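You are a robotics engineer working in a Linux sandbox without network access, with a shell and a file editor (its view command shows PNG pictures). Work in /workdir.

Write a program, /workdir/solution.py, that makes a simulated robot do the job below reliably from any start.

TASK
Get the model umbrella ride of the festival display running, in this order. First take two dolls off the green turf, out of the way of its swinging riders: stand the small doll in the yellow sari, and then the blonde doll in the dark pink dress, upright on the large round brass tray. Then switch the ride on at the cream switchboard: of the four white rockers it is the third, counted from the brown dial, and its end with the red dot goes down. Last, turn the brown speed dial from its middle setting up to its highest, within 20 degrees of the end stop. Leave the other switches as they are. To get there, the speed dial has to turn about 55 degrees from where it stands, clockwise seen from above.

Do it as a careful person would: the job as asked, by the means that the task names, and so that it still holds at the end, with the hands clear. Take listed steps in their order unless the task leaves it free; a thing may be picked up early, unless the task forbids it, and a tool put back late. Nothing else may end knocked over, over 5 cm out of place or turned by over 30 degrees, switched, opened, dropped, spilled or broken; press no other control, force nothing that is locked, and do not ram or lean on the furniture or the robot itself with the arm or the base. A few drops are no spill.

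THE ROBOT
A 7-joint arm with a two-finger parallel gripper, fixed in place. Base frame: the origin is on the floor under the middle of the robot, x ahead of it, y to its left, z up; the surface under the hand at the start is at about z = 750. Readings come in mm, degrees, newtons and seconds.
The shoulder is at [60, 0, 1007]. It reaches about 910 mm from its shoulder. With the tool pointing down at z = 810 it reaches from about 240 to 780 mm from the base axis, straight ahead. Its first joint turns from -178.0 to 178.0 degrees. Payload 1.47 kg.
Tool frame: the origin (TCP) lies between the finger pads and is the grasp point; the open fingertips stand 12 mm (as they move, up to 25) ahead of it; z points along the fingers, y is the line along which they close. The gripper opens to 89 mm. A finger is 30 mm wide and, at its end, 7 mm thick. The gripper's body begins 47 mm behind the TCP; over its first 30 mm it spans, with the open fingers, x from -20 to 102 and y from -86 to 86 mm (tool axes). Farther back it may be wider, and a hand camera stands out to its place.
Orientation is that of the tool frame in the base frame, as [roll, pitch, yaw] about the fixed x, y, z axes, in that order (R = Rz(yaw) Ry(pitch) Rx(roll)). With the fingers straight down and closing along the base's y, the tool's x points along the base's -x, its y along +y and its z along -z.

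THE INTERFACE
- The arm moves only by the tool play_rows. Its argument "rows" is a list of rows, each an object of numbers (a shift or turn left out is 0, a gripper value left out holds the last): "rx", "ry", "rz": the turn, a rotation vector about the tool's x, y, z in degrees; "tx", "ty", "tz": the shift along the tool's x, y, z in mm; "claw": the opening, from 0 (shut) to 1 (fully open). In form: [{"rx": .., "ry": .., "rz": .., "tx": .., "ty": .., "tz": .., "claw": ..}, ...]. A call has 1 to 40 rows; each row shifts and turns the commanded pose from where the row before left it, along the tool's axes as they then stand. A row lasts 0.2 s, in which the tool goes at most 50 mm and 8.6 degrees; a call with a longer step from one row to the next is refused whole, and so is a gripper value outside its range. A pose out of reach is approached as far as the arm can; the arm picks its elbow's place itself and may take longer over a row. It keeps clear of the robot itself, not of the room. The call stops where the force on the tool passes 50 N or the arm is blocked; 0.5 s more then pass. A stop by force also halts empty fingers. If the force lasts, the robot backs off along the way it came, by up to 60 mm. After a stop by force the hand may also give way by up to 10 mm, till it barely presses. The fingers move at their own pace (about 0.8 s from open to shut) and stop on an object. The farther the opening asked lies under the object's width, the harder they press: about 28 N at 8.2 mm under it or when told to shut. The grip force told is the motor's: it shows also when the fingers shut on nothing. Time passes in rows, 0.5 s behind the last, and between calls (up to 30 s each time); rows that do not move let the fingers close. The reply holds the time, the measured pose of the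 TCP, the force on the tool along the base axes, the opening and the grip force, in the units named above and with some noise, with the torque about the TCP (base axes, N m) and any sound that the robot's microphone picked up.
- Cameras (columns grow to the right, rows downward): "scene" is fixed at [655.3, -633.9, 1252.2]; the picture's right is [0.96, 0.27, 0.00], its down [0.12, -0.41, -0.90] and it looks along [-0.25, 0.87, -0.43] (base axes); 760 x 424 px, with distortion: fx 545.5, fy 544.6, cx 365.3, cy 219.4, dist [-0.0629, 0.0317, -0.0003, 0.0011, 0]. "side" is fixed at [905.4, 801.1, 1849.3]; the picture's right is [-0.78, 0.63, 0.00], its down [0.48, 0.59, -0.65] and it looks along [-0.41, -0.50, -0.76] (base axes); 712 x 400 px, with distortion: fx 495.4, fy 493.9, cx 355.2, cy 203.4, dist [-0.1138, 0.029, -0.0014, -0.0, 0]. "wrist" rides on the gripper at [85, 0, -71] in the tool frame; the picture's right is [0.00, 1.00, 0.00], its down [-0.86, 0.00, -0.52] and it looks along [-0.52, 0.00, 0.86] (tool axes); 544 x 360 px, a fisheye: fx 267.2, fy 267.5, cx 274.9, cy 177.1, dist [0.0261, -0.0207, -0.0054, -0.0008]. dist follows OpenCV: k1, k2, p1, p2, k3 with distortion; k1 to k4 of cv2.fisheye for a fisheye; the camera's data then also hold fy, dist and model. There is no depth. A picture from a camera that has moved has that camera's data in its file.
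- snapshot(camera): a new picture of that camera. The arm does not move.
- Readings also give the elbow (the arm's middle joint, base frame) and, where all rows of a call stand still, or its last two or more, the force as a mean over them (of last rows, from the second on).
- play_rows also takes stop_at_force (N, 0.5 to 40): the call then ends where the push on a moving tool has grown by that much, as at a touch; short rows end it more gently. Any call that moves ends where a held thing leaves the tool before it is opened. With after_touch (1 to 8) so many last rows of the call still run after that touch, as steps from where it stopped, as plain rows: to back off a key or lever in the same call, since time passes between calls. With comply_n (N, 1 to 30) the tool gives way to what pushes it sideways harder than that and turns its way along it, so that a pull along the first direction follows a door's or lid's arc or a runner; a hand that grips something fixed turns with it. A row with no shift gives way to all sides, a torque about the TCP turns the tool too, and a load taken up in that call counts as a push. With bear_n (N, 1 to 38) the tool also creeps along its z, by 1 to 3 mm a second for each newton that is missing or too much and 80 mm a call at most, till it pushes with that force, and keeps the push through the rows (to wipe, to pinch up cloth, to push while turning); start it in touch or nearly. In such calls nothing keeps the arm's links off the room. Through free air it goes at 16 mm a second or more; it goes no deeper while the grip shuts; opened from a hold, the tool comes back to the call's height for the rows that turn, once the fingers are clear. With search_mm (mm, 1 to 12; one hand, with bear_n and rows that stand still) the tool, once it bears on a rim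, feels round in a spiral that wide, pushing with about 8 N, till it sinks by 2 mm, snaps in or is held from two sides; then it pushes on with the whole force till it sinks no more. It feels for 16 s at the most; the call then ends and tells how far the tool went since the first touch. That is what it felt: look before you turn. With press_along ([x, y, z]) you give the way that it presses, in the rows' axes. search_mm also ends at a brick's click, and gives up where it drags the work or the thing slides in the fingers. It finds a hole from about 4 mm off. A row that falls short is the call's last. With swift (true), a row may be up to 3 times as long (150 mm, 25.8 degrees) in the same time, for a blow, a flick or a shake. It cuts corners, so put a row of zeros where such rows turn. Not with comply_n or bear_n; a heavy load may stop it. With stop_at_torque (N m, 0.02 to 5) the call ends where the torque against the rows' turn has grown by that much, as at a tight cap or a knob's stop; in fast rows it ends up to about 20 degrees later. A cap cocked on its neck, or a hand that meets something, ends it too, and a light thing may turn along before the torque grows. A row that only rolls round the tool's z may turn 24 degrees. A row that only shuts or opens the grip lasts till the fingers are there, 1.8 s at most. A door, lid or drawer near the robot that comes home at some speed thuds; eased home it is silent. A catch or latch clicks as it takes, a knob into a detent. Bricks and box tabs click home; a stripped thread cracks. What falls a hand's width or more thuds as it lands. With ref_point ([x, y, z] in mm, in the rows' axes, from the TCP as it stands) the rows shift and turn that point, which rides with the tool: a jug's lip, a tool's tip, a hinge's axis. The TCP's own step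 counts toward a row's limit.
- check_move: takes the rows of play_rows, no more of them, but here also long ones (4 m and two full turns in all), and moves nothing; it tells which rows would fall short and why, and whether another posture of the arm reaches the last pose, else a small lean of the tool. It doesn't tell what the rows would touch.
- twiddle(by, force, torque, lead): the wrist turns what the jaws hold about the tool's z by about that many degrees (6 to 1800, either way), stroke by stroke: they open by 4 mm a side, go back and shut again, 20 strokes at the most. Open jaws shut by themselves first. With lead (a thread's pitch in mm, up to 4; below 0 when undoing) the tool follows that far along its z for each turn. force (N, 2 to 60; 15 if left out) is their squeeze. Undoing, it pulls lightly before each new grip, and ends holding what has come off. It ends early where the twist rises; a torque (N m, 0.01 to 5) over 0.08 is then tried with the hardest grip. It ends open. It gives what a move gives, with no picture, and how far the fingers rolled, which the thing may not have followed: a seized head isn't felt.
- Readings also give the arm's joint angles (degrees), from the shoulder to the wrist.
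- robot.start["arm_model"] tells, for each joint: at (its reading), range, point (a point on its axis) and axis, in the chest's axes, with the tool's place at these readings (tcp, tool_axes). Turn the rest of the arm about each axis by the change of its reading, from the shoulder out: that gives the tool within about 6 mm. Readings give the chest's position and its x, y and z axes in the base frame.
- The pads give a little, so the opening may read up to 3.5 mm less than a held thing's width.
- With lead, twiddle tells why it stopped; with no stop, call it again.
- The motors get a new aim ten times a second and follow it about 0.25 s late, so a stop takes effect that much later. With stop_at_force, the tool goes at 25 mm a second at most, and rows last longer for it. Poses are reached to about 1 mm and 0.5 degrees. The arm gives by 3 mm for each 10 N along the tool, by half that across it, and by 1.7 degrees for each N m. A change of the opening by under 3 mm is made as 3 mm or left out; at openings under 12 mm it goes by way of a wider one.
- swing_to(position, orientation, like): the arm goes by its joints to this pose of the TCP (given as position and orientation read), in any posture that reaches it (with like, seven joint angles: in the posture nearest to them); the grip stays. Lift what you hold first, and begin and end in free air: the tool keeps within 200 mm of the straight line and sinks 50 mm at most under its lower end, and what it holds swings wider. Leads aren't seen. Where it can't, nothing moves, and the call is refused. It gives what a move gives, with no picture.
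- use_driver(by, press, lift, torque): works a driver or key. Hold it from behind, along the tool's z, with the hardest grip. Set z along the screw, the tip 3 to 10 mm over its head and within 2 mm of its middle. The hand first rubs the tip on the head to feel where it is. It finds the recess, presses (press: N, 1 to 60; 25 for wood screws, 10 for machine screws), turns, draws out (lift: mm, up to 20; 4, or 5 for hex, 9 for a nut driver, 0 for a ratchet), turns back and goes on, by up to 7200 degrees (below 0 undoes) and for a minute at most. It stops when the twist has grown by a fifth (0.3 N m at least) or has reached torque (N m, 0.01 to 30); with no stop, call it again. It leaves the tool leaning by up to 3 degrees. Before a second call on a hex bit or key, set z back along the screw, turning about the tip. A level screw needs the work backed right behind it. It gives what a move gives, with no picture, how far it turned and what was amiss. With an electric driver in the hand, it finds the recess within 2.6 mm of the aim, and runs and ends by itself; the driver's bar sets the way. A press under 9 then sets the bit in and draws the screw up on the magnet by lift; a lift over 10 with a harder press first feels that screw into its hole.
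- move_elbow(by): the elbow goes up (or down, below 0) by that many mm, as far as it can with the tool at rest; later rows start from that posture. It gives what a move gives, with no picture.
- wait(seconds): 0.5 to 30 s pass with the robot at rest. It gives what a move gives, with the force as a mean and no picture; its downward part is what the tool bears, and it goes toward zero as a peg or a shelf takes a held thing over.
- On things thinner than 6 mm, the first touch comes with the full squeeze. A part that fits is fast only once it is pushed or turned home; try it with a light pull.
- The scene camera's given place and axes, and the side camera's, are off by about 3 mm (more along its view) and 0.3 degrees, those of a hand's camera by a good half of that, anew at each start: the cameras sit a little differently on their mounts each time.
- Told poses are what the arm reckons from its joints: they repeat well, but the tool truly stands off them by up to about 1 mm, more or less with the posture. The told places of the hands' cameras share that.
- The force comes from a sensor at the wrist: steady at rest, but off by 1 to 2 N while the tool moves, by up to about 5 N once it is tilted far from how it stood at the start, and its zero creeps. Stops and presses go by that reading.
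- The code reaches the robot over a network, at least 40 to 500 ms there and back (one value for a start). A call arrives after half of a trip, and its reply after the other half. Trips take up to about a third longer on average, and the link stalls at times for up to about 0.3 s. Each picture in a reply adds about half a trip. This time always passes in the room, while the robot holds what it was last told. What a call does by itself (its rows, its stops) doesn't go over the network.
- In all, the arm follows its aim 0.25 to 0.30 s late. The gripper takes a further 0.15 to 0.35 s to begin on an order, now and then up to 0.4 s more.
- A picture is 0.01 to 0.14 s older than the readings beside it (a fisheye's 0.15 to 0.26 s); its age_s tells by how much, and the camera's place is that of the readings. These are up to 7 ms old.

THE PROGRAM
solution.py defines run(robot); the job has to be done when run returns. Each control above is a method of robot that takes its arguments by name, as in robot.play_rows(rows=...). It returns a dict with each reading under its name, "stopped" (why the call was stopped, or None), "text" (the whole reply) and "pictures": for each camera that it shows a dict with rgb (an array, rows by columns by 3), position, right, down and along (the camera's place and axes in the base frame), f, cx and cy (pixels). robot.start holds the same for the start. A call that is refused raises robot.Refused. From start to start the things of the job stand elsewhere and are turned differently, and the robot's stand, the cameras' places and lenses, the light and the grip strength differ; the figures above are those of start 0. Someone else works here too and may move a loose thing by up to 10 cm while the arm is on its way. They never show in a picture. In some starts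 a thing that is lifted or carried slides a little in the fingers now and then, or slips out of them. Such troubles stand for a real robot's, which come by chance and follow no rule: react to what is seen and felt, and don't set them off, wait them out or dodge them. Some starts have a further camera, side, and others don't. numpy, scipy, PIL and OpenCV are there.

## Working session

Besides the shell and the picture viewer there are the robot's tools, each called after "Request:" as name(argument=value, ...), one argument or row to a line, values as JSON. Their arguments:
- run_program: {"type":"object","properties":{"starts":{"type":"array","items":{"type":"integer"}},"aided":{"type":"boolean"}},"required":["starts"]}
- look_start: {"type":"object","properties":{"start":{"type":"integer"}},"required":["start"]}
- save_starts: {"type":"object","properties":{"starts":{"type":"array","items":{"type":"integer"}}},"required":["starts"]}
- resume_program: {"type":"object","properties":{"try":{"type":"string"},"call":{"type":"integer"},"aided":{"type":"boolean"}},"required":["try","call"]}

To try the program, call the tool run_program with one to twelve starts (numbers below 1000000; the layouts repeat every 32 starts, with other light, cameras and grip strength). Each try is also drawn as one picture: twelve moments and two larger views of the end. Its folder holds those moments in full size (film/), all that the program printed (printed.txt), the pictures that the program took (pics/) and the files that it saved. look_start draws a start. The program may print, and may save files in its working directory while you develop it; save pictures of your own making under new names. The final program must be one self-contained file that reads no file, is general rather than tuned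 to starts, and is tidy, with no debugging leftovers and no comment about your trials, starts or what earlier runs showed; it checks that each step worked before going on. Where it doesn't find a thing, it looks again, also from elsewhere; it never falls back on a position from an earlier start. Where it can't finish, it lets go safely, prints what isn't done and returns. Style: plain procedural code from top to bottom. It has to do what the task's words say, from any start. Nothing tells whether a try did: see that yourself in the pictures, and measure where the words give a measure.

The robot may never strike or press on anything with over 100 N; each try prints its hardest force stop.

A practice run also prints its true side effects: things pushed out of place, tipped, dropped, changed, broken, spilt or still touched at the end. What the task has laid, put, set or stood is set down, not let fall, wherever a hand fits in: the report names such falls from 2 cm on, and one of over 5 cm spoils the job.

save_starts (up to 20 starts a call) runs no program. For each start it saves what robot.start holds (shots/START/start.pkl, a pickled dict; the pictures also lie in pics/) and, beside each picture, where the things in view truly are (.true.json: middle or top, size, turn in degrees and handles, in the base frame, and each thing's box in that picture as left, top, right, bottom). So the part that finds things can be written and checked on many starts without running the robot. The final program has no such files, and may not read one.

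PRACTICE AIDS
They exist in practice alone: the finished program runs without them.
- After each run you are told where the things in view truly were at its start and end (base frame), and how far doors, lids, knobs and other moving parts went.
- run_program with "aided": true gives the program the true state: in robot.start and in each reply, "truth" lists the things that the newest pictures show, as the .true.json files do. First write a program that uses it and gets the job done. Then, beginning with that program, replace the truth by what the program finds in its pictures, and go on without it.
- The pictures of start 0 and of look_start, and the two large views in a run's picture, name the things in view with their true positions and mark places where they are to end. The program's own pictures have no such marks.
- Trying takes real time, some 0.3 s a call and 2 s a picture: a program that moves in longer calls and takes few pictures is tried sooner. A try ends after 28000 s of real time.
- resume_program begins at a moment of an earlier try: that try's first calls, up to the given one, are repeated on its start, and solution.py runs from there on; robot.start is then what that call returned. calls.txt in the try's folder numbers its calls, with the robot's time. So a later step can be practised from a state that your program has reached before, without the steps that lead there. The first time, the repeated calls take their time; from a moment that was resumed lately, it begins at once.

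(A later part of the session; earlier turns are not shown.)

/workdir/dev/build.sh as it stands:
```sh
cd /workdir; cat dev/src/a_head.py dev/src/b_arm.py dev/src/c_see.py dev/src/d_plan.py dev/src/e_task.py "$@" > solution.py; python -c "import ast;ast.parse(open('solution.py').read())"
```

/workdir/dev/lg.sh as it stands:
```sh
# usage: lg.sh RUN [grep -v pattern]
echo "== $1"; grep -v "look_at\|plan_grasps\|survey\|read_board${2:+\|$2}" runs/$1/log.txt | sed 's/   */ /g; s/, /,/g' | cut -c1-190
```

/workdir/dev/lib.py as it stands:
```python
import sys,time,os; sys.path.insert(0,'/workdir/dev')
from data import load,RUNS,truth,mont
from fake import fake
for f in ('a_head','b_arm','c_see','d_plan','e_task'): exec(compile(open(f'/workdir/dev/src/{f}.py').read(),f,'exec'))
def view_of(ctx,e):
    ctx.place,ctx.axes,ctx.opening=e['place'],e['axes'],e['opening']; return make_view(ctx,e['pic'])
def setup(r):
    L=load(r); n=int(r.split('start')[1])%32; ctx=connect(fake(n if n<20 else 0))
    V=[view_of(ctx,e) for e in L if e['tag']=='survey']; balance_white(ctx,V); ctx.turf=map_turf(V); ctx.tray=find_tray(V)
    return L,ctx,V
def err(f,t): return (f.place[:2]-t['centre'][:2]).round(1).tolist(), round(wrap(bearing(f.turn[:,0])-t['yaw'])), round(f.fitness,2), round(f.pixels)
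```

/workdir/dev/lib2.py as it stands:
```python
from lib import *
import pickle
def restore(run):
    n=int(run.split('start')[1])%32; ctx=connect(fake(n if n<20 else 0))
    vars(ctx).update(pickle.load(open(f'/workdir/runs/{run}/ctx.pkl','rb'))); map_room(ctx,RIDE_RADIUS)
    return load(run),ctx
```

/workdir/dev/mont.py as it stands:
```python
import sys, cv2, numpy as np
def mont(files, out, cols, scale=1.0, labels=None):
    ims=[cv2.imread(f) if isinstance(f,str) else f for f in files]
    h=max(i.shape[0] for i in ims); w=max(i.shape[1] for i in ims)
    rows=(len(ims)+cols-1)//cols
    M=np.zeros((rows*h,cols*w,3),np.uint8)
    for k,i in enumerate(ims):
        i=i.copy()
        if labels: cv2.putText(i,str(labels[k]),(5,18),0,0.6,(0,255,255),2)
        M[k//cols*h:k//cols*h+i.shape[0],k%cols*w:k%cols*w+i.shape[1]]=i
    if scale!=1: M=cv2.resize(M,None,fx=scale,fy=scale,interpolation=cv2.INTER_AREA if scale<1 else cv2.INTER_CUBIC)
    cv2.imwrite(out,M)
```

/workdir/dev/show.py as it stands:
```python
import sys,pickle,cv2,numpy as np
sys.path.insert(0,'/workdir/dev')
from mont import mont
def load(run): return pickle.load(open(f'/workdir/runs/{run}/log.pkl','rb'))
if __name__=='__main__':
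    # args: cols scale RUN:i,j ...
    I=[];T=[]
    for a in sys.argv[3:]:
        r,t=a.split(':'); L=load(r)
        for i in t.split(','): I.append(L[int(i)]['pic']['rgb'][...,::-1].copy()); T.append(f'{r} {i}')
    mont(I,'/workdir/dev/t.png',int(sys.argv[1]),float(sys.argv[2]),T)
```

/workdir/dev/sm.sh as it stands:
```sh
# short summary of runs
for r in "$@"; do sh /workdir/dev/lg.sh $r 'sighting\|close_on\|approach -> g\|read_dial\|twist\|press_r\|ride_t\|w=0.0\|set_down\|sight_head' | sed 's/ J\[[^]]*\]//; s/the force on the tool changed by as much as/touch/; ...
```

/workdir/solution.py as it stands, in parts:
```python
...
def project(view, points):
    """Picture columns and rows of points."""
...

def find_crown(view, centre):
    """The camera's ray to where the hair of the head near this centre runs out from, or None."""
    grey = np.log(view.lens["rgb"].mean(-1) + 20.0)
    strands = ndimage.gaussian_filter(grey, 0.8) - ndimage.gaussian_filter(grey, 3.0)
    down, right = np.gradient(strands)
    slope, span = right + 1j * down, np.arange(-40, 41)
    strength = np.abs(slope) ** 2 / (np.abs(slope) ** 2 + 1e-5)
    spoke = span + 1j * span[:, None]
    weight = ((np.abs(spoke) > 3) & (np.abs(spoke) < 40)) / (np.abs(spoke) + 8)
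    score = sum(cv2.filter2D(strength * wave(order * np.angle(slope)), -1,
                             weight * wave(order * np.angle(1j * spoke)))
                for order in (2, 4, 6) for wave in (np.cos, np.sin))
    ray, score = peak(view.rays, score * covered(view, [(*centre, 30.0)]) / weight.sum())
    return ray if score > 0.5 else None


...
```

Request:
run_program(
  starts=[654,655,656,658,659,647,653],
  aided=true,
)

```text
start 654: the program ran to its end; ended at 358 s after 221 calls; force stops 1, the hardest at 50 N; side effects: none; picture: runs/028_start654/film.png
truly, at the start (base frame, mm): yellow sari doll middle [632.0, 391.0, 841.0], turned 23.0 degrees; large brass tray middle [341.0, 211.0, 760.0], turned 138.0 degrees; blonde doll middle [909.0, -87.0, 842.0], turned 149.0 degrees; umbrella switch middle [574.0, -132.0, 802.0], turned to -0.0 degrees (shut 0.0, open 24.0); speed dial middle [575.0, -293.0, 813.0], turned to 60.0 degrees (shut 0.0, open 120.0); canopy tassel middle [767.0, 267.0, 1005.0], turned to 0.0 degrees (shut -60.0, open 60.0); small potted plant middle [573.0, 177.0, 825.0], turned -90.0 degrees; umbrella ride canopy middle [812.0, 319.0, 1041.0], turned to -0.0 degrees (shut 0.0, open 360.0); rose-frocked doll rider middle [756.0, 278.0, 868.0], turned to -0.0 degrees (shut -70.0, open 70.0); blue-frocked doll rider middle [756.0, 360.0, 868.0], turned to -0.0 degrees (shut -70.0, open 70.0); floral-frocked doll rider middle [833.0, 253.0, 868.0], turned to -0.0 degrees (shut -70.0, open 70.0); black-hatted doll rider middle [833.0, 384.0, 884.0], turned to 0.0 degrees (shut -70.0, open 70.0); swing switch middle [574.0, -85.0, 802.0], turned to -0.0 degrees (shut 0.0, open 24.0)
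truly, at the end (base frame, mm): yellow sari doll middle [326.0, 257.0, 839.0], turned -61.0 degrees; large brass tray middle [341.0, 211.0, 760.0], turned 138.0 degrees; blonde doll middle [341.0, 155.0, 840.0], turned -76.0 degrees; umbrella switch middle [576.0, -132.0, 802.0], turned to 24.0 degrees (shut 0.0, open 24.0); speed dial middle [575.0, -293.0, 813.0], turned to 114.0 degrees (shut 0.0, open 120.0); carousel switch middle [574.0, -179.0, 802.0], turned to -0.0 degrees (shut 0.0, open 24.0); lights switch middle [576.0, -226.0, 802.0], turned to 24.0 degrees (shut 0.0, open 24.0); swing switch middle [574.0, -85.0, 802.0], turned to -0.0 degrees (shut 0.0, open 24.0)
truly, parts that move: umbrella switch turns from 0 (shut) to 24 (open) degrees: -0 at the start, -0 to 24 on the way, 24 at the end; speed dial turns from 0 (shut) to 120 (open) degrees: 60 at the start, 60 to 114 on the way, 114 at the end; canopy tassel turns from -60 (shut) to 60 (open) degrees: 0 at the start, 0 to 2.3 on the way, 2.3 at the end; umbrella ride canopy turns from 0 (shut) to 360 (open) degrees: -0 at the start, -0 to 2990.1 on the way, 2990.1 at the end; rose-frocked doll rider turns from -70 (shut) to 70 (open) degrees: -0 at the start, -0 to 3.2 on the way, 3.2 at the end; blue-frocked doll rider turns from -70 (shut) to 70 (open) degrees: -0 at the start, -0 to 3.2 on the way, 3.2 at the end; floral-frocked doll rider turns from -70 (shut) to 70 (open) degrees: -0 at the start, -0 to 3.2 on the way, 3.2 at the end; black-hatted doll rider turns from -70 (shut) to 70 (open) degrees: 0 at the start, 0 to 3.6 on the way, 3.6 at the end
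The job is done.

start 655: the program ran to its end; ended at 256 s after 172 calls; force stops 0; side effects: none; picture: runs/028_start655/film.png
truly, at the start (base frame, mm): yellow sari doll middle [534.0, 639.0, 841.0], turned -57.0 degrees; large brass tray middle [379.0, 242.0, 760.0], turned 88.0 degrees; blonde doll middle [803.0, 123.0, 842.0], turned 18.0 degrees; umbrella switch middle [574.0, 68.0, 802.0], turned to -0.0 degrees (shut 0.0, open 24.0); speed dial middle [575.0, -93.0, 813.0], turned to 60.0 degrees (shut 0.0, open 120.0); sponge middle [300.0, -140.0, 766.0]; spray bottle trigger middle [412.0, -485.0, 975.0], turned to -0.0 degrees (shut 0.0, open 20.0); lights switch middle [576.0, -26.0, 802.0], turned to 24.0 degrees (shut 0.0, open 24.0); spray bottle middle [400.0, -450.0, 885.0], turned 110.0 degrees; carousel switch middle [574.0, 21.0, 802.0], turned to -0.0 degrees (shut 0.0, open 24.0); ride switchboard plug middle [596.0, -370.0, 835.0], turned -90.0 degrees; ride switchboard cord middle [569.0, -274.0, 765.0]
truly, at the end (base frame, mm): yellow sari doll middle [365.0, 290.0, 839.0], turned -150.0 degrees; large brass tray middle [379.0, 242.0, 760.0], turned 88.0 degrees; blonde doll middle [395.0, 201.0, 840.0], turned 123.0 degrees; umbrella switch middle [576.0, 68.0, 802.0], turned to 24.0 degrees (shut 0.0, open 24.0); speed dial middle [575.0, -93.0, 813.0], turned to 113.8 degrees (shut 0.0, open 120.0); lights switch middle [576.0, -26.0, 802.0], turned to 24.0 degrees (shut 0.0, open 24.0); carousel switch middle [574.0, 21.0, 802.0], turned to -0.0 degrees (shut 0.0, open 24.0); blonde doll's right arm middle [428.0, 183.0, 849.0], turned to 61.9 degrees (shut 0.0, open 130.0); swing switch middle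 [575.0, 115.0, 802.0], turned to -0.0 degrees (shut 0.0, open 24.0)
truly, parts that move: umbrella switch turns from 0 (shut) to 24 (open) degrees: -0 at the start, -0 to 24 on the way, 24 at the end; speed dial turns from 0 (shut) to 120 (open) degrees: 60 at the start, 60 to 113.8 on the way, 113.8 at the end; spray bottle trigger turns from 0 (shut) to 20 (open) degrees: -0 at the start, -0 to -0 on the way, -0 at the end; lights switch turns from 0 (shut) to 24 (open) degrees: 24 at the start, 24 to 24 on the way, 24 at the end; carousel switch turns from 0 (shut) to 24 (open) degrees: -0 at the start, -0 to -0 on the way, -0 at the end; swing switch turns from 0 (shut) to 24 (open) degrees: -0 at the start, -0 to -0 on the way, -0 at the end; blonde doll's right arm turns from 0 (shut) to 130 (open) degrees: 62 at the start, 61.9 to 62 on the way, 61.9 at the end; umbrella ride canopy turns from 0 (shut) to 360 (open) degrees: -0 at the start, -0 to 1641.3 on the way, 1641.3 at the end
The job is done.

start 656: the program ran to its end; ended at 287 s after 183 calls; force stops 0; side effects: none; picture: runs/028_start656/film.png
truly, at the start (base frame, mm): yellow sari doll middle [726.0, 435.0, 841.0], turned 82.0 degrees; large brass tray middle [354.0, -22.0, 760.0], turned -67.0 degrees; blonde doll middle [769.0, -193.0, 842.0], turned 153.0 degrees; umbrella switch middle [574.0, -132.0, 802.0], turned to -0.0 degrees (shut 0.0, open 24.0); speed dial middle [575.0, -293.0, 813.0], turned to 60.0 degrees (shut 0.0, open 120.0); lights switch middle [576.0, -226.0, 802.0], turned to 24.0 degrees (shut 0.0, open 24.0); sponge middle [300.0, -340.0, 766.0]; carousel switch middle [574.0, -179.0, 802.0], turned to -0.0 degrees (shut 0.0,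 open 24.0); swing switch middle [574.0, -85.0, 802.0], turned to -0.0 degrees (shut 0.0, open 24.0); ride switchboard cord middle [569.0, -474.0, 765.0]; spray bottle trigger middle [413.0, -684.0, 975.0], turned to -0.0 degrees (shut 0.0, open 20.0); blonde doll's left arm middle [750.0, -180.0, 841.0], turned to 6.0 degrees (shut 0.0, open 130.0); ride switchboard plug middle [596.0, -570.0, 835.0], turned -90.0 degrees
truly, at the end (base frame, mm): yellow sari doll middle [362.0, 18.0, 839.0], turned 3.0 degrees; large brass tray middle [354.0, -22.0, 760.0], turned -67.0 degrees; blonde doll middle [347.0, -89.0, 840.0], turned 18.0 degrees; umbrella switch middle [576.0, -132.0, 802.0], turned to 24.0 degrees (shut 0.0, open 24.0); speed dial middle [575.0, -293.0, 813.0], turned to 114.3 degrees (shut 0.0, open 120.0); blonde doll's right arm middle [321.0, -116.0, 849.0], turned to 61.9 degrees (shut 0.0, open 130.0); blonde doll's left arm middle [369.0, -86.0, 839.0], turned to 6.0 degrees (shut 0.0, open 130.0); carousel switch middle [574.0, -179.0, 802.0], turned to -0.0 degrees (shut 0.0, open 24.0); lights switch middle [576.0, -226.0, 802.0], turned to 24.0 degrees (shut 0.0, open 24.0); swing switch middle [574.0, -85.0, 802.0], turned to -0.0 degrees (shut 0.0, open 24.0)
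truly, parts that move: umbrella switch turns from 0 (shut) to 24 (open) degrees: -0 at the start, -0 to 24 on the way, 24 at the end; speed dial turns from 0 (shut) to 120 (open) degrees: 60 at the start, 60 to 114.3 on the way, 114.3 at the end; lights switch turns from 0 (shut) to 24 (open) degrees: 24 at the start, 24 to 24 on the way, 24 at the end; carousel switch turns from 0 (shut) to 24 (open) degrees: -0 at the start, -0 to -0 on the way, -0 at the end; swing switch turns from 0 (shut) to 24 (open) degrees: -0 at the start, -0 to -0 on the way, -0 at the end; spray bottle trigger turns from 0 (shut) to 20 (open) degrees: -0 at the start, -0 to -0 on the way, -0 at the end; blonde doll's left arm turns from 0 (shut) to 130 (open) degrees: 6 at the start, 6 to 6 on the way, 6 at the end; canopy tassel turns from -60 (shut) to 60 (open) degrees: 0 at the start, 0 to 0 on the way, 0 at the end
The job is done.

start 658: the program ran to its end; ended at 288 s after 181 calls; force stops 1, the hardest at 50 N; side effects: none; picture: runs/028_start658/film.png
truly, at the start (base frame, mm): yellow sari doll middle [596.0, 357.0, 841.0], turned 165.0 degrees; large brass tray middle [369.0, 278.0, 760.0], turned -12.0 degrees; blonde doll middle [865.0, 149.0, 842.0], turned 153.0 degrees; umbrella switch middle [574.0, -132.0, 802.0], turned to -0.0 degrees (shut 0.0, open 24.0); speed dial middle [575.0, -293.0, 813.0], turned to 60.0 degrees (shut 0.0, open 120.0); swing switch middle [574.0, -85.0, 802.0], turned to -0.0 degrees (shut 0.0, open 24.0); small potted plant middle [626.0, 86.0, 825.0], turned -90.0 degrees; carousel switch middle [574.0, -179.0, 802.0], turned to -0.0 degrees (shut 0.0, open 24.0)
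truly, at the end (base frame, mm): yellow sari doll middle [357.0, 330.0, 839.0], turned -128.0 degrees; large brass tray middle [369.0, 278.0, 760.0], turned -12.0 degrees; blonde doll middle [371.0, 220.0, 840.0], turned -85.0 degrees; umbrella switch middle [575.0, -132.0, 802.0], turned to 24.0 degrees (shut 0.0, open 24.0); speed dial middle [575.0, -293.0, 813.0], turned to 114.4 degrees (shut 0.0, open 120.0); carousel switch middle [574.0, -179.0, 802.0], turned to -0.0 degrees (shut 0.0, open 24.0); lights switch middle [575.0, -226.0, 802.0], turned to 24.0 degrees (shut 0.0, open 24.0); swing switch middle [574.0, -85.0, 802.0], turned to -0.0 degrees (shut 0.0, open 24.0)
truly, parts that move: umbrella switch turns from 0 (shut) to 24 (open) degrees: -0 at the start, -0 to 24 on the way, 24 at the end; speed dial turns from 0 (shut) to 120 (open) degrees: 60 at the start, 60 to 114.4 on the way, 114.4 at the end; swing switch turns from 0 (shut) to 24 (open) degrees: -0 at the start, -0 to -0 on the way, -0 at the end; carousel switch turns from 0 (shut) to 24 (open) degrees: -0 at the start, -0 to -0 on the way, -0 at the end; spray bottle trigger turns from 0 (shut) to 20 (open) degrees: -0 at the start, -0 to -0 on the way, -0 at the end; lights switch turns from 0 (shut) to 24 (open) degrees: 24 at the start, 24 to 24 on the way, 24 at the end; canopy tassel turns from -60 (shut) to 60 (open) degrees: 0 at the start, 0 to 0 on the way, 0 at the end; umbrella ride canopy turns from 0 (shut) to 360 (open) degrees: -0 at the start, -0 to 2731.8 on the way, 2731.8 at the end
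The job is done.

start 659: the program ran to its end; ended at 426 s after 223 calls; force stops 0; side effects: none; picture: runs/028_start659/film.png
truly, at the start (base frame, mm): yellow sari doll middle [662.0, 184.0, 841.0], turned -20.0 degrees; large brass tray middle [352.0, -212.0, 760.0], turned 105.0 degrees; blonde doll middle [889.0, -88.0, 842.0], turned -80.0 degrees; umbrella switch middle [574.0, -332.0, 802.0], turned to -0.0 degrees (shut 0.0, open 24.0); speed dial middle [575.0, -493.0, 813.0], turned to 60.0 degrees (shut 0.0, open 120.0); small potted plant middle [573.0, -29.0, 825.0], turned -90.0 degrees; canopy tassel middle [767.0, 67.0, 1005.0], turned to 0.0 degrees (shut -60.0, open 60.0)
truly, at the end (base frame, mm): yellow sari doll middle [311.0, -235.0, 839.0], turned -146.0 degrees; large brass tray middle [352.0, -212.0, 760.0], turned 105.0 degrees; blonde doll middle [392.0, -177.0, 840.0], turned 91.0 degrees; umbrella switch middle [575.0, -332.0, 802.0], turned to 24.0 degrees (shut 0.0, open 24.0); speed dial middle [575.0, -493.0, 813.0], turned to 114.2 degrees (shut 0.0, open 120.0); blonde doll's right arm middle [410.0, -209.0, 848.0], turned to 58.1 degrees (shut 0.0, open 130.0); blonde doll's left arm middle [394.0, -155.0, 839.0], turned to 0.5 degrees (shut 0.0, open 130.0); swing switch middle [574.0, -285.0, 802.0], turned to -0.0 degrees (shut 0.0, open 24.0); carousel switch middle [574.0, -379.0, 802.0], turned to -0.0 degrees (shut 0.0, open 24.0); lights switch middle [575.0, -426.0, 802.0], turned to 24.0 degrees (shut 0.0, open 24.0)
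truly, parts that move: umbrella switch turns from 0 (shut) to 24 (open) degrees: -0 at the start, -0 to 24 on the way, 24 at the end; speed dial turns from 0 (shut) to 120 (open) degrees: 60 at the start, 60 to 114.2 on the way, 114.2 at the end; canopy tassel turns from -60 (shut) to 60 (open) degrees: 0 at the start, 0 to 2.3 on the way, 2.3 at the end; swing switch turns from 0 (shut) to 24 (open) degrees: -0 at the start, -0 to -0 on the way, -0 at the end; carousel switch turns from 0 (shut) to 24 (open) degrees: -0 at the start, -0 to -0 on the way, -0 at the end; lights switch turns from 0 (shut) to 24 (open) degrees: 24 at the start, 24 to 24 on the way, 24 at the end; umbrella ride canopy turns from 0 (shut) to 360 (open) degrees: -0 at the start, -0 to 2390.7 on the way, 2390.7 at the end; rose-frocked doll rider turns from -70 (shut) to 70 (open) degrees: -0 at the start, -0 to 3.2 on the way, 3.2 at the end
The job is done.

start 647: the program ran to its end; ended at 398 s after 219 calls; force stops 1, the hardest at 50 N; side effects: none; picture: runs/028_start647/film.png
truly, at the start (base frame, mm): yellow sari doll middle [629.0, 541.0, 841.0], turned 128.0 degrees; large brass tray middle [338.0, 129.0, 760.0], turned -16.0 degrees; blonde doll middle [865.0, 137.0, 842.0], turned -35.0 degrees; umbrella switch middle [574.0, -32.0, 802.0], turned to -0.0 degrees (shut 0.0, open 24.0); speed dial middle [575.0, -193.0, 813.0], turned to 60.0 degrees (shut 0.0, open 120.0); small potted plant middle [573.0, 344.0, 825.0], turned -90.0 degrees
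truly, at the end (base frame, mm): yellow sari doll middle [323.0, 163.0, 839.0], turned 62.0 degrees; large brass tray middle [338.0, 129.0, 760.0], turned -16.0 degrees; blonde doll middle [372.0, 76.0, 840.0], turned 100.0 degrees; umbrella switch middle [576.0, -32.0, 802.0], turned to 24.0 degrees (shut 0.0, open 24.0); speed dial middle [575.0, -193.0, 813.0], turned to 114.3 degrees (shut 0.0, open 120.0); blonde doll's right arm middle [395.0, 47.0, 849.0], turned to 61.9 degrees (shut 0.0, open 130.0); lights switch middle [575.0, -126.0, 802.0], turned to 24.0 degrees (shut 0.0, open 24.0); carousel switch middle [574.0, -79.0, 802.0], turned to -0.0 degrees (shut 0.0, open 24.0); swing switch middle [574.0, 15.0, 802.0], turned to -0.0 degrees (shut 0.0, open 24.0); blonde doll's left arm middle [371.0, 99.0, 839.0], turned to 6.0 degrees (shut 0.0, open 130.0)
truly, parts that move: umbrella switch turns from 0 (shut) to 24 (open) degrees: -0 at the start, -0 to 24 on the way, 24 at the end; speed dial turns from 0 (shut) to 120 (open) degrees: 60 at the start, 60 to 114.3 on the way, 114.3 at the end; lights switch turns from 0 (shut) to 24 (open) degrees: 24 at the start, 24 to 24 on the way, 24 at the end; carousel switch turns from 0 (shut) to 24 (open) degrees: -0 at the start, -0 to -0 on the way, -0 at the end; swing switch turns from 0 (shut) to 24 (open) degrees: -0 at the start, -0 to -0 on the way, -0 at the end; canopy tassel turns from -60 (shut) to 60 (open) degrees: 0 at the start, 0 to 2.3 on the way, 2.3 at the end; umbrella ride canopy turns from 0 (shut) to 360 (open) degrees: -0 at the start, -0 to 2509.1 on the way, 2509.1 at the end; blue-frocked doll rider turns from -70 (shut) to 70 (open) degrees: -0 at the start, -0 to 3.2 on the way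, 3.2 at the end
The job is done.

start 653: the program ran to its end; ended at 329 s after 185 calls; force stops 0; side effects: none; picture: runs/028_start653/film.png
truly, at the start (base frame, mm): yellow sari doll middle [534.0, 527.0, 841.0], turned 179.0 degrees; large brass tray middle [368.0, 57.0, 760.0], turned -6.0 degrees; blonde doll middle [898.0, -74.0, 842.0], turned -110.0 degrees; umbrella switch middle [574.0, -132.0, 802.0], turned to -0.0 degrees (shut 0.0, open 24.0); speed dial middle [575.0, -293.0, 813.0], turned to 60.0 degrees (shut 0.0, open 120.0); small potted plant middle [573.0, 135.0, 825.0], turned -90.0 degrees
truly, at the end (base frame, mm): yellow sari doll middle [362.0, 91.0, 839.0], turned 39.0 degrees; large brass tray middle [368.0, 57.0, 760.0], turned -6.0 degrees; blonde doll middle [379.0, 3.0, 840.0], turned 45.0 degrees; umbrella switch middle [575.0, -132.0, 802.0], turned to 24.0 degrees (shut 0.0, open 24.0); speed dial middle [575.0, -293.0, 813.0], turned to 113.9 degrees (shut 0.0, open 120.0); blonde doll's right arm middle [369.0, -33.0, 849.0], turned to 61.9 degrees (shut 0.0, open 130.0); carousel switch middle [574.0, -179.0, 802.0], turned to -0.0 degrees (shut 0.0, open 24.0); lights switch middle [575.0, -226.0, 802.0], turned to 24.0 degrees (shut 0.0, open 24.0); blonde doll's left arm middle [397.0, 16.0, 839.0], turned to 6.0 degrees (shut 0.0, open 130.0); swing switch middle [574.0, -85.0, 802.0], turned to -0.0 degrees (shut 0.0, open 24.0)
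truly, parts that move: umbrella switch turns from 0 (shut) to 24 (open) degrees: -0 at the start, -0 to 24 on the way, 24 at the end; speed dial turns from 0 (shut) to 120 (open) degrees: 60 at the start, 59.7 to 113.9 on the way, 113.9 at the end; lights switch turns from 0 (shut) to 24 (open) degrees: 24 at the start, 24 to 24 on the way, 24 at the end; carousel switch turns from 0 (shut) to 24 (open) degrees: -0 at the start, -0 to -0 on the way, -0 at the end; spray bottle trigger turns from 0 (shut) to 20 (open) degrees: -0 at the start, -0 to -0 on the way, -0 at the end; swing switch turns from 0 (shut) to 24 (open) degrees: -0 at the start, -0 to -0 on the way, -0 at the end; canopy tassel turns from -60 (shut) to 60 (open) degrees: 0 at the start, 0 to 0 on the way, 0 at the end; umbrella ride canopy turns from 0 (shut) to 360 (open) degrees: -0 at the start, -0 to 2913.9 on the way, 2913.9 at the end
The job is done.
```

```bash
cd /workdir && sh dev/sm.sh 028_start654 028_start659 028_start647 | grep -v "left the tool.*w=[456]" ; for r in 655 656 658 653; do grep "route n\|limit" runs/028_start$r/log.txt | sed 's/  */ /g' | cut -c1-110; done
```

```text
== 028_start654
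 100.3 take -> True w31.6 g19.4 [ye 631,393,793 y24 t1]
 100.3 route n18 foot max 38 mean 38 refused 0
 108.6 carry -> True w31.6 g19.0 [ye 333,258,792 y-51 t2]
 118.1 ! call67 row 4: the force on the tool passed its limit at 50  z=888.3 w=45.6 [ye 331,259,754 y-59 t2][bl 909,-87,756 y149 t0]
 197.2 take -> True w58.0 g19.5 [bl 908,-89,793 y149 t1]
 197.2 route n26 foot max 98 mean 57 refused 0
 211.1 carry -> True w58.0 g19.8 [bl 342,156,794 y-76 t1]
 219.6 ! call122 row 23: touch  z=897.8 w=58.0 [ye 326,257,754 y-61 t0][bl 343,155,754 y-76 t1]
== 028_start659
 107.6 take -> True w32.4 g24.0 [ye 665,187,794 y-22 t1]
 107.6 route n26 foot max 38 mean 38 refused 0
 120.2 carry -> True w31.9 g22.8 [ye 312,-243,794 y-142 t2]
 206.3 take -> True w67.7 g27.0 [bl 892,-75,786 y-74 t6]
 206.3 route n20 foot max 78 mean 47 refused 0
 218.2 carry -> True w55.7 g27.7 [bl 405,-211,772 y146 t14]
 225.3 ! call117 row 15: touch  z=918.2 w=55.7 [ye 311,-235,754 y-146 t0][bl 405,-212,748 y146 t14]
 297.8 take -> True w58.8 g27.0 [bl 405,-303,774 y176 t88]
 297.8 route n12 foot max 58 mean 46 refused 0
 303.9 carry -> True w58.8 g26.8 [bl 402,-185,788 y91 t6]
 305.2 follow_slide -> True [bl 403,-185,788 y91 t6]
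 305.2 route n4 foot max 38 mean 38 refused 0
 308.4 carry -> True w58.8 g26.9 [bl 396,-179,794 y91 t3]
 317.4 ! call163 row 24: touch  z=901.2 w=58.8 [ye 311,-235,754 y-146 t0][bl 396,-179,753 y91 t3]
== 028_start647
 106.3 ! call59 row 2: the force on the tool passed its limit at 50  z=889.4 w=23.2 [ye 631,536,754 y138 t6][bl 865,137,756 y-35 t0]
 107.6 take -> False w23.2 g23.6 [ye 630,537,754 y140 t6]
 161.2 ! call90 row 2: the held thing left the tool;  z=886.3 w=36.8 [ye 628,543,756 y137 t0][bl 865,137,756 y-35 t0]
 166.2 take -> True w23.5 g23.7 [ye 628,544,794 y137 t0]
 166.2 route n24 foot max 38 mean 38 refused 0
 177.9 carry -> True w23.5 g24.4 [ye 321,173,796 y63 t1]
 270.6 take -> True w58.5 g27.0 [bl 866,139,793 y-35 t1]
 270.6 route n20 foot max 38 mean 38 refused 0
 280.2 carry -> True w58.5 g27.1 [bl 368,76,796 y100 t1]
 289.0 ! call155 row 23: touch  z=899.9 w=58.5 [ye 323,163,754 y62 t0][bl 370,76,754 y100 t1]
 89.2 route n22 foot max 38 mean 38 refused 0
 163.3 route n18 foot max 38 mean 38 refused 0
 91.3 route n26 foot max 38 mean 38 refused 0
 179.7 route n18 foot max 98 mean 66 refused 0
 81.6 ! call53 row 2: the force on the tool passed its limit at 50 heard=None z=887.6 F=[-0.1, 0.7, 0.2] w=35.
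 86.8 route n12 foot max 38 mean 38 refused 0
 175.6 route n20 foot max 158 mean 68 refused 0
 98.7 route n18 foot max 38 mean 38 refused 0
 199.1 route n22 foot max 98 mean 62 refused 0
```

```bash
cd /workdir && sh dev/lg.sh 028_start659 | sed -n '12,42p' | cut -c1-175; cd dev; python - <<'E'
from lib2 import *
L=load('028_start659')
print([(i,e['opening']) for i,e in enumerate(L) if e['opening']<80])
E
```

```text
 148.3 sighting -> pose([312,-232,839] y-152 t0 q1.46 tot11311) [ye 311,-235,754 y-146 t0]
 182.2 sighting -> pose([888,-86,841] y-78 t0 q1.98 tot14161) [bl 889,-88,756 y-80 t0]
 186.6 sighting -> pose([885,-87,841] y-78 t0 q1.99 tot32448) [bl 889,-88,756 y-80 t0]
 193.2 approach -> grasp(z145 up0 az25 tilt50 S) tcp[885,-78,900] w88.8 g0.0 J[-5,58,-8,57,62,35,-75] [bl 889,-88,756 y-80 t0]
 200.5 close_on -> None tcp[886,-78,904] w69.1 g25.8 J[-5,58,-8,57,62,34,-76] [bl 891,-77,754 y-77 t4]
 201.9 sight_head -> head c[2.4,-5.1,10.2] lean[0.0,-2.6] sight[-0.694,-0.052,0.718] view19 [bl 892,-77,754 y-77 t4]
 206.3 take -> True tcp[886,-78,939] w67.7 g27.0 J[-5,56,-10,56,59,38,-71] [bl 892,-75,786 y-74 t6]
 206.3 route n20 foot max 78 mean 47 refused 0
 218.2 carry -> True tcp[412,-197,942] w55.7 g27.7 J[68,85,-99,124,34,77,73] [bl 405,-211,772 y146 t14]
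 219.5 sight_head -> None [bl 405,-211,772 y146 t14]
 225.3 ! call117 row 15: the force on the tool changed by as much as heard=None z=918.2 F=[-0.2,0.5,-0.8] w=55.7 [ye 311,-235,754 y-146 t0][bl 405,-212,748 y146 t14]
 232.9 set_down -> None tcp[447,-148,970] w88.8 g0.1 J[69,83,-102,114,30,86,77] [bl 404,-306,737 y-172 t90]
 255.6 sighting -> pose([401,-301,787] y176 t85 q1.20 tot9170) [bl 404,-306,737 y-172 t90]
 263.0 sighting -> pose([400,-302,790] y-175 t88 q1.17 tot14553) [bl 404,-306,737 y-172 t90]
 263.0 sighting -> pose([311,-234,839] y-160 t0 q1.66 tot17010) [ye 311,-235,754 y-146 t0]
 273.0 sighting -> pose([401,-303,790] y-176 t88 q1.22 tot24599) [bl 404,-306,737 y-172 t90]
 277.3 sighting -> pose([401,-304,790] y-176 t88 q1.23 tot37649) [bl 404,-306,737 y-172 t90]
 285.0 approach -> grasp(z145 up0 az-86 tilt-30 S) tcp[410,-363,783] w88.8 g0.1 J[-16,54,-52,88,50,92,5] [bl 404,-306,737 y-172 t90]
 294.2 close_on -> None tcp[410,-363,784] w58.8 g27.4 J[-16,54,-52,88,50,92,5] [bl 405,-303,737 y176 t88]
 297.8 take -> True tcp[410,-363,822] w58.8 g27.0 J[-15,51,-54,88,47,94,7] [bl 405,-303,774 y176 t88]
 297.8 route n12 foot max 58 mean 46 refused 0
 303.9 carry -> True tcp[398,-190,939] w58.8 g26.8 J[81,84,-95,136,29,62,74] [bl 402,-185,788 y91 t6]
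 305.2 sight_head -> head c[-2.9,-0.5,2.1] lean[-5.2,4.2] sight[-0.743,0.009,0.669] view26 [bl 403,-185,788 y91 t6]
 305.2 follow_slide -> True [bl 403,-185,788 y91 t6]
 305.2 route n4 foot max 38 mean 38 refused 0
 308.4 carry -> True tcp[400,-189,942] w58.8 g26.9 J[78,82,-96,131,25,67,69] [bl 396,-179,794 y91 t3]
 309.8 sight_head -> head c[-2.9,-0.2,2.0] lean[2.2,-0.2] sight[-0.743,0.013,0.669] view27 [bl 396,-179,794 y91 t3]
 317.4 ! call163 row 24: the force on the tool changed by as much as heard=None z=901.2 F=[-0.4,0.9,-0.5] w=58.8 [ye 311,-235,754 y-146 t0][bl 396,-179,753 y91 t3]
 326.2 set_down -> None tcp[432,-129,945] w88.3 g0.0 J[80,81,-95,123,23,77,74] [bl 392,-177,754 y91 t0]
 345.6 sighting -> pose([391,-174,839] y96 t0 q0.88 tot7873) [bl 392,-177,754 y91 t0]
 345.6 sighting -> pose([310,-232,839] y-146 t0 q1.61 tot10680) [ye 311,-235,754 y-146 t0]
[(12, 31.9), (19, 69.1), (20, 55.7), (26, 58.8), (27, 58.8)]
```

```bash
cd /workdir && python dev/show.py 2 1.1 028_start659:18,19,20,26
```

```text
(no output)
```

View /workdir/dev/t.png

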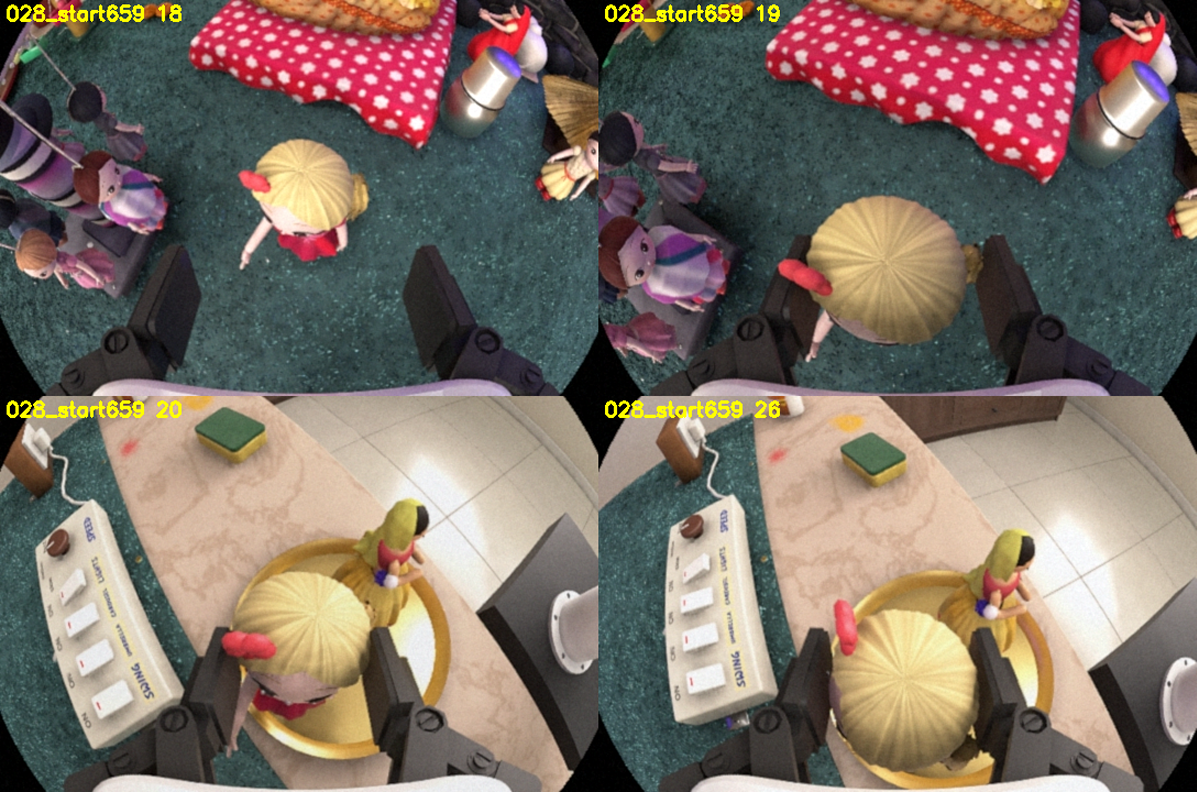

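```bash
cd /workdir && cat > dev/t22.py <<'E'
import re,glob
rows=[]
for f in sorted(glob.glob('/workdir/runs/0[12]*/log.txt')):
    L=open(f).read().split('\n')
    for i,l in enumerate(L):
        m=re.search(r'approach -> grasp\(z(\d+) up\d+ az(-?\d+) tilt(-?\d+) S.*\[bl .* y(-?\d+) t0\]',l)
        if m:
            rest='\n'.join(L[i+1:i+14])
            c=re.search(r'close_on.* w([\d.]+) .* y(-?\d+) t(\d+)',rest); t=re.search(r'take -> .* w([\d.]+) .* y(-?\d+) t(\d+)',rest); k=re.search(r'carry -> (\w+).* w([\d.]+) .* y(-?\d+) t(\d+)',rest); h=re.search(r'head c(\[.*?\])',rest)
            if c and t and k:
                rel=(int(m[2])-90-int(m[4]))%360
                rows.append((rel%180,rel,f.split('/')[-2][1:].replace('start',''),'t'+m[3],'w',c[1],k[2],'dy',(int(c[2])-int(m[4])+180)%360-180,'lean',c[3],t[3],k[4],k[1][0],h and h[1].replace(' ','')))
for r in sorted(rows): print(*r)
E
python dev/t22.py
```

```text
14 14 23_19 t50 w 70.3 68.8 dy 0 lean 3 7 7 T [-1.5,-5.4,4.2]
15 15 28_659 t50 w 69.1 55.7 dy 3 lean 4 6 14 T [2.4,-5.1,10.2]
67 247 19_11 t60 w 59.6 59.2 dy 0 lean 1 1 1 T [-3.5,-1.0,4.2]
67 247 21_11 t60 w 59.6 59.6 dy 0 lean 0 0 0 T [-4.1,-1.6,3.5]
71 251 24_2068 t50 w 59.6 58.4 dy 0 lean 2 2 5 T [-2.1,-1.3,0.6]
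72 72 23_77772 t60 w 59.3 58.8 dy 0 lean 2 2 3 T [-4.4,1.5,8.4]
74 74 19_9 t40 w 59.2 58.9 dy -1 lean 3 5 4 T [-0.7,0.8,0.9]
74 74 23_4105 t40 w 59.2 58.8 dy -1 lean 2 4 4 T [-4.7,0.4,3.8]
82 82 19_12 t60 w 58.9 58.4 dy 0 lean 1 1 4 T [-2.2,0.4,2.1]
88 268 19_0 t30 w 58.4 58.4 dy 0 lean 2 2 2 T [-2.3,-1.6,2.6]
92 272 17_6 t30 w 58.1 58.1 dy 0 lean 2 2 2 T [-2.5,-3.2,1.8]
92 272 23_70 t30 w 58.4 58.4 dy 0 lean 1 1 1 T [-2.4,0.5,3.9]
92 272 24_70 t30 w 58.4 58.4 dy 0 lean 1 1 1 T [-3.4,0.4,2.8]
102 102 21_16 t30 w 58.5 58.5 dy 0 lean 1 1 1 T [-4.2,2.3,4.3]
102 102 28_656 t30 w 58.0 58.0 dy 0 lean 1 1 2 T [-4.2,3.2,2.0]
102 282 21_15 t30 w 58.3 58.3 dy 0 lean 3 3 3 T [-2.5,-3.4,5.5]
102 282 28_655 t30 w 58.5 58.5 dy 0 lean 2 2 2 T [-1.7,-2.2,0.7]
105 105 21_14 t50 w 58.4 58.4 dy 0 lean 0 0 0 T [-1.9,-0.5,5.0]
108 288 17_2 t40 w 58.1 58.1 dy 0 lean 2 2 2 T [0.2,-1.6,-1.1]
108 288 18_2 t40 w 58.5 58.5 dy 0 lean 2 2 2 T [-0.4,-2.3,0.3]
108 288 18_8 t30 w 57.9 57.9 dy 0 lean 2 2 2 T [-0.6,-1.2,0.3]
109 289 25_328 t30 w 58.5 58.5 dy 0 lean 2 2 4 T [-1.5,-3.3,4.5]
112 292 23_17 t30 w 58.4 58.4 dy 0 lean 1 1 1 T [-1.9,-2.0,4.9]
112 292 24_1009 t30 w 58.5 58.5 dy 0 lean 0 0 0 T [-1.2,0.8,-0.7]
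114 114 18_5 t40 w 58.4 58.4 dy 0 lean 1 1 1 T [-2.4,3.0,2.1]
114 114 25_325 t40 w 58.4 58.4 dy 0 lean 1 1 1 T [-3.1,3.1,3.6]
115 115 28_654 t50 w 58.0 58.0 dy 0 lean 1 1 1 T [-3.1,2.9,-0.2]
115 295 17_7 t40 w 58.4 58.4 dy 0 lean 2 8 8 T [-0.6,-1.3,2.0]
115 295 24_103 t40 w 58.3 58.3 dy 0 lean 2 2 2 T [-1.9,-1.5,2.6]
115 295 28_647 t40 w 58.5 58.5 dy 0 lean 1 1 1 T [-3.1,0.0,3.3]
116 116 21_1 t50 w 58.4 58.4 dy 0 lean 0 10 11 T [-3.2,0.8,2.3]
118 298 25_322 t40 w 58.3 58.3 dy 0 lean 1 1 2 T [-2.6,-1.7,3.4]
120 120 19_10 t30 w 58.5 58.5 dy 0 lean 1 1 2 T [-2.7,2.9,2.8]
120 120 24_202 t30 w 58.4 58.4 dy 0 lean 1 1 1 T [-2.2,1.7,4.1]
128 128 25_320 t30 w 58.3 58.3 dy 0 lean 2 2 1 T [-3.0,3.0,4.4]
132 312 23_36 t40 w 58.3 58.3 dy 0 lean 0 1 0 T [-2.5,-0.2,3.7]
147 147 28_658 t40 w 58.3 58.3 dy 0 lean 1 1 1 T [-1.3,-0.9,4.3]
167 167 23_18 t50 w 58.4 58.0 dy 10 lean 1 1 1 T [-6.9,1.9,2.6]
176 176 18_3 t60 w 58.5 58.5 dy 21 lean 1 1 6 T [-2.6,0.8,7.0]
176 356 19_13 t50 w 58.5 58.5 dy 20 lean 1 1 0 T [-2.1,-0.7,4.4]
176 356 21_13 t50 w 58.5 0.0 dy 21 lean 0 0 5 F [-3.2,-0.7,4.8]
176 356 24_141 t50 w 58.3 58.3 dy 19 lean 1 1 1 T [0.2,-0.2,6.3]
176 356 28_653 t50 w 58.4 58.4 dy 17 lean 2 2 2 T [0.9,-2.5,7.9]
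```

```bash
cd /workdir/dev && sh build.sh && cat > t23.py <<'E'
from lib2 import *
import lib,time,sys
import solution as S
L,ctx=restore('028_start659')
def setv(e):
    ctx.place,ctx.axes,ctx.opening=e['place'],e['axes'],e['opening']; return view_of(ctx,e)
def tr(e): return [t for t in e['truth'] if t['name']=='blonde doll'][0]
e=L[20]; v=setv(e); print(tr(e))
import inspect
src=inspect.getsource(S.find_crown).replace('return ray if score > 0.5 else None','return ray,score').replace('(*centre, 30.0)','(*centre, R)')
for R in (30.,45.):
    g=dict(vars(S)); g['R']=R; exec(src,g)
    for i in (19,20,26):
        e=L[i]; v=setv(e); ray,sc=g['find_crown'](v,ctx.place+ctx.axes@np.array([2.4,-5.1,10.2])); print(R,i,np.round(project(v,v.eye+100*ray)),sc.round(2),(ray@ctx.axes).round(3))
E
python t23.py; cat lib.py
```

```text
{'name': 'blonde doll', 'centre': [405.0, -211.0, 867.0], 'size': [76.0, 61.0, 172.0], 'yaw': 146.0, 'tilt': 14, 'foot_top_z': [772.0, 962.0]}
30.0 19 [261. 237.] 1.1 [-0.694 -0.052  0.718]
30.0 20 [288. 199.] 0.7 [-0.583  0.051  0.811]
30.0 26 [277. 256.] 0.95 [-0.743  0.009  0.669]
45.0 19 [261. 237.] 1.1 [-0.694 -0.052  0.718]
45.0 20 [288. 199.] 0.7 [-0.583  0.051  0.811]
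45.0 26 [277. 256.] 0.95 [-0.743  0.009  0.669]
import sys,time,os; sys.path.insert(0,'/workdir/dev')
from data import load,RUNS,truth,mont
from fake import fake
for f in ('a_head','b_arm','c_see','d_plan','e_task'): exec(compile(open(f'/workdir/dev/src/{f}.py').read(),f,'exec'))
def view_of(ctx,e):
    ctx.place,ctx.axes,ctx.opening=e['place'],e['axes'],e['opening']; return make_view(ctx,e['pic'])
def setup(r):
    L=load(r); n=int(r.split('start')[1])%32; ctx=connect(fake(n if n<20 else 0))
    V=[view_of(ctx,e) for e in L if e['tag']=='survey']; balance_white(ctx,V); ctx.turf=map_turf(V); ctx.tray=find_tray(V)
    return L,ctx,V
def err(f,t): return (f.place[:2]-t['centre'][:2]).round(1).tolist(), round(wrap(bearing(f.turn[:,0])-t['yaw'])), round(f.fitness,2), round(f.pixels)
```

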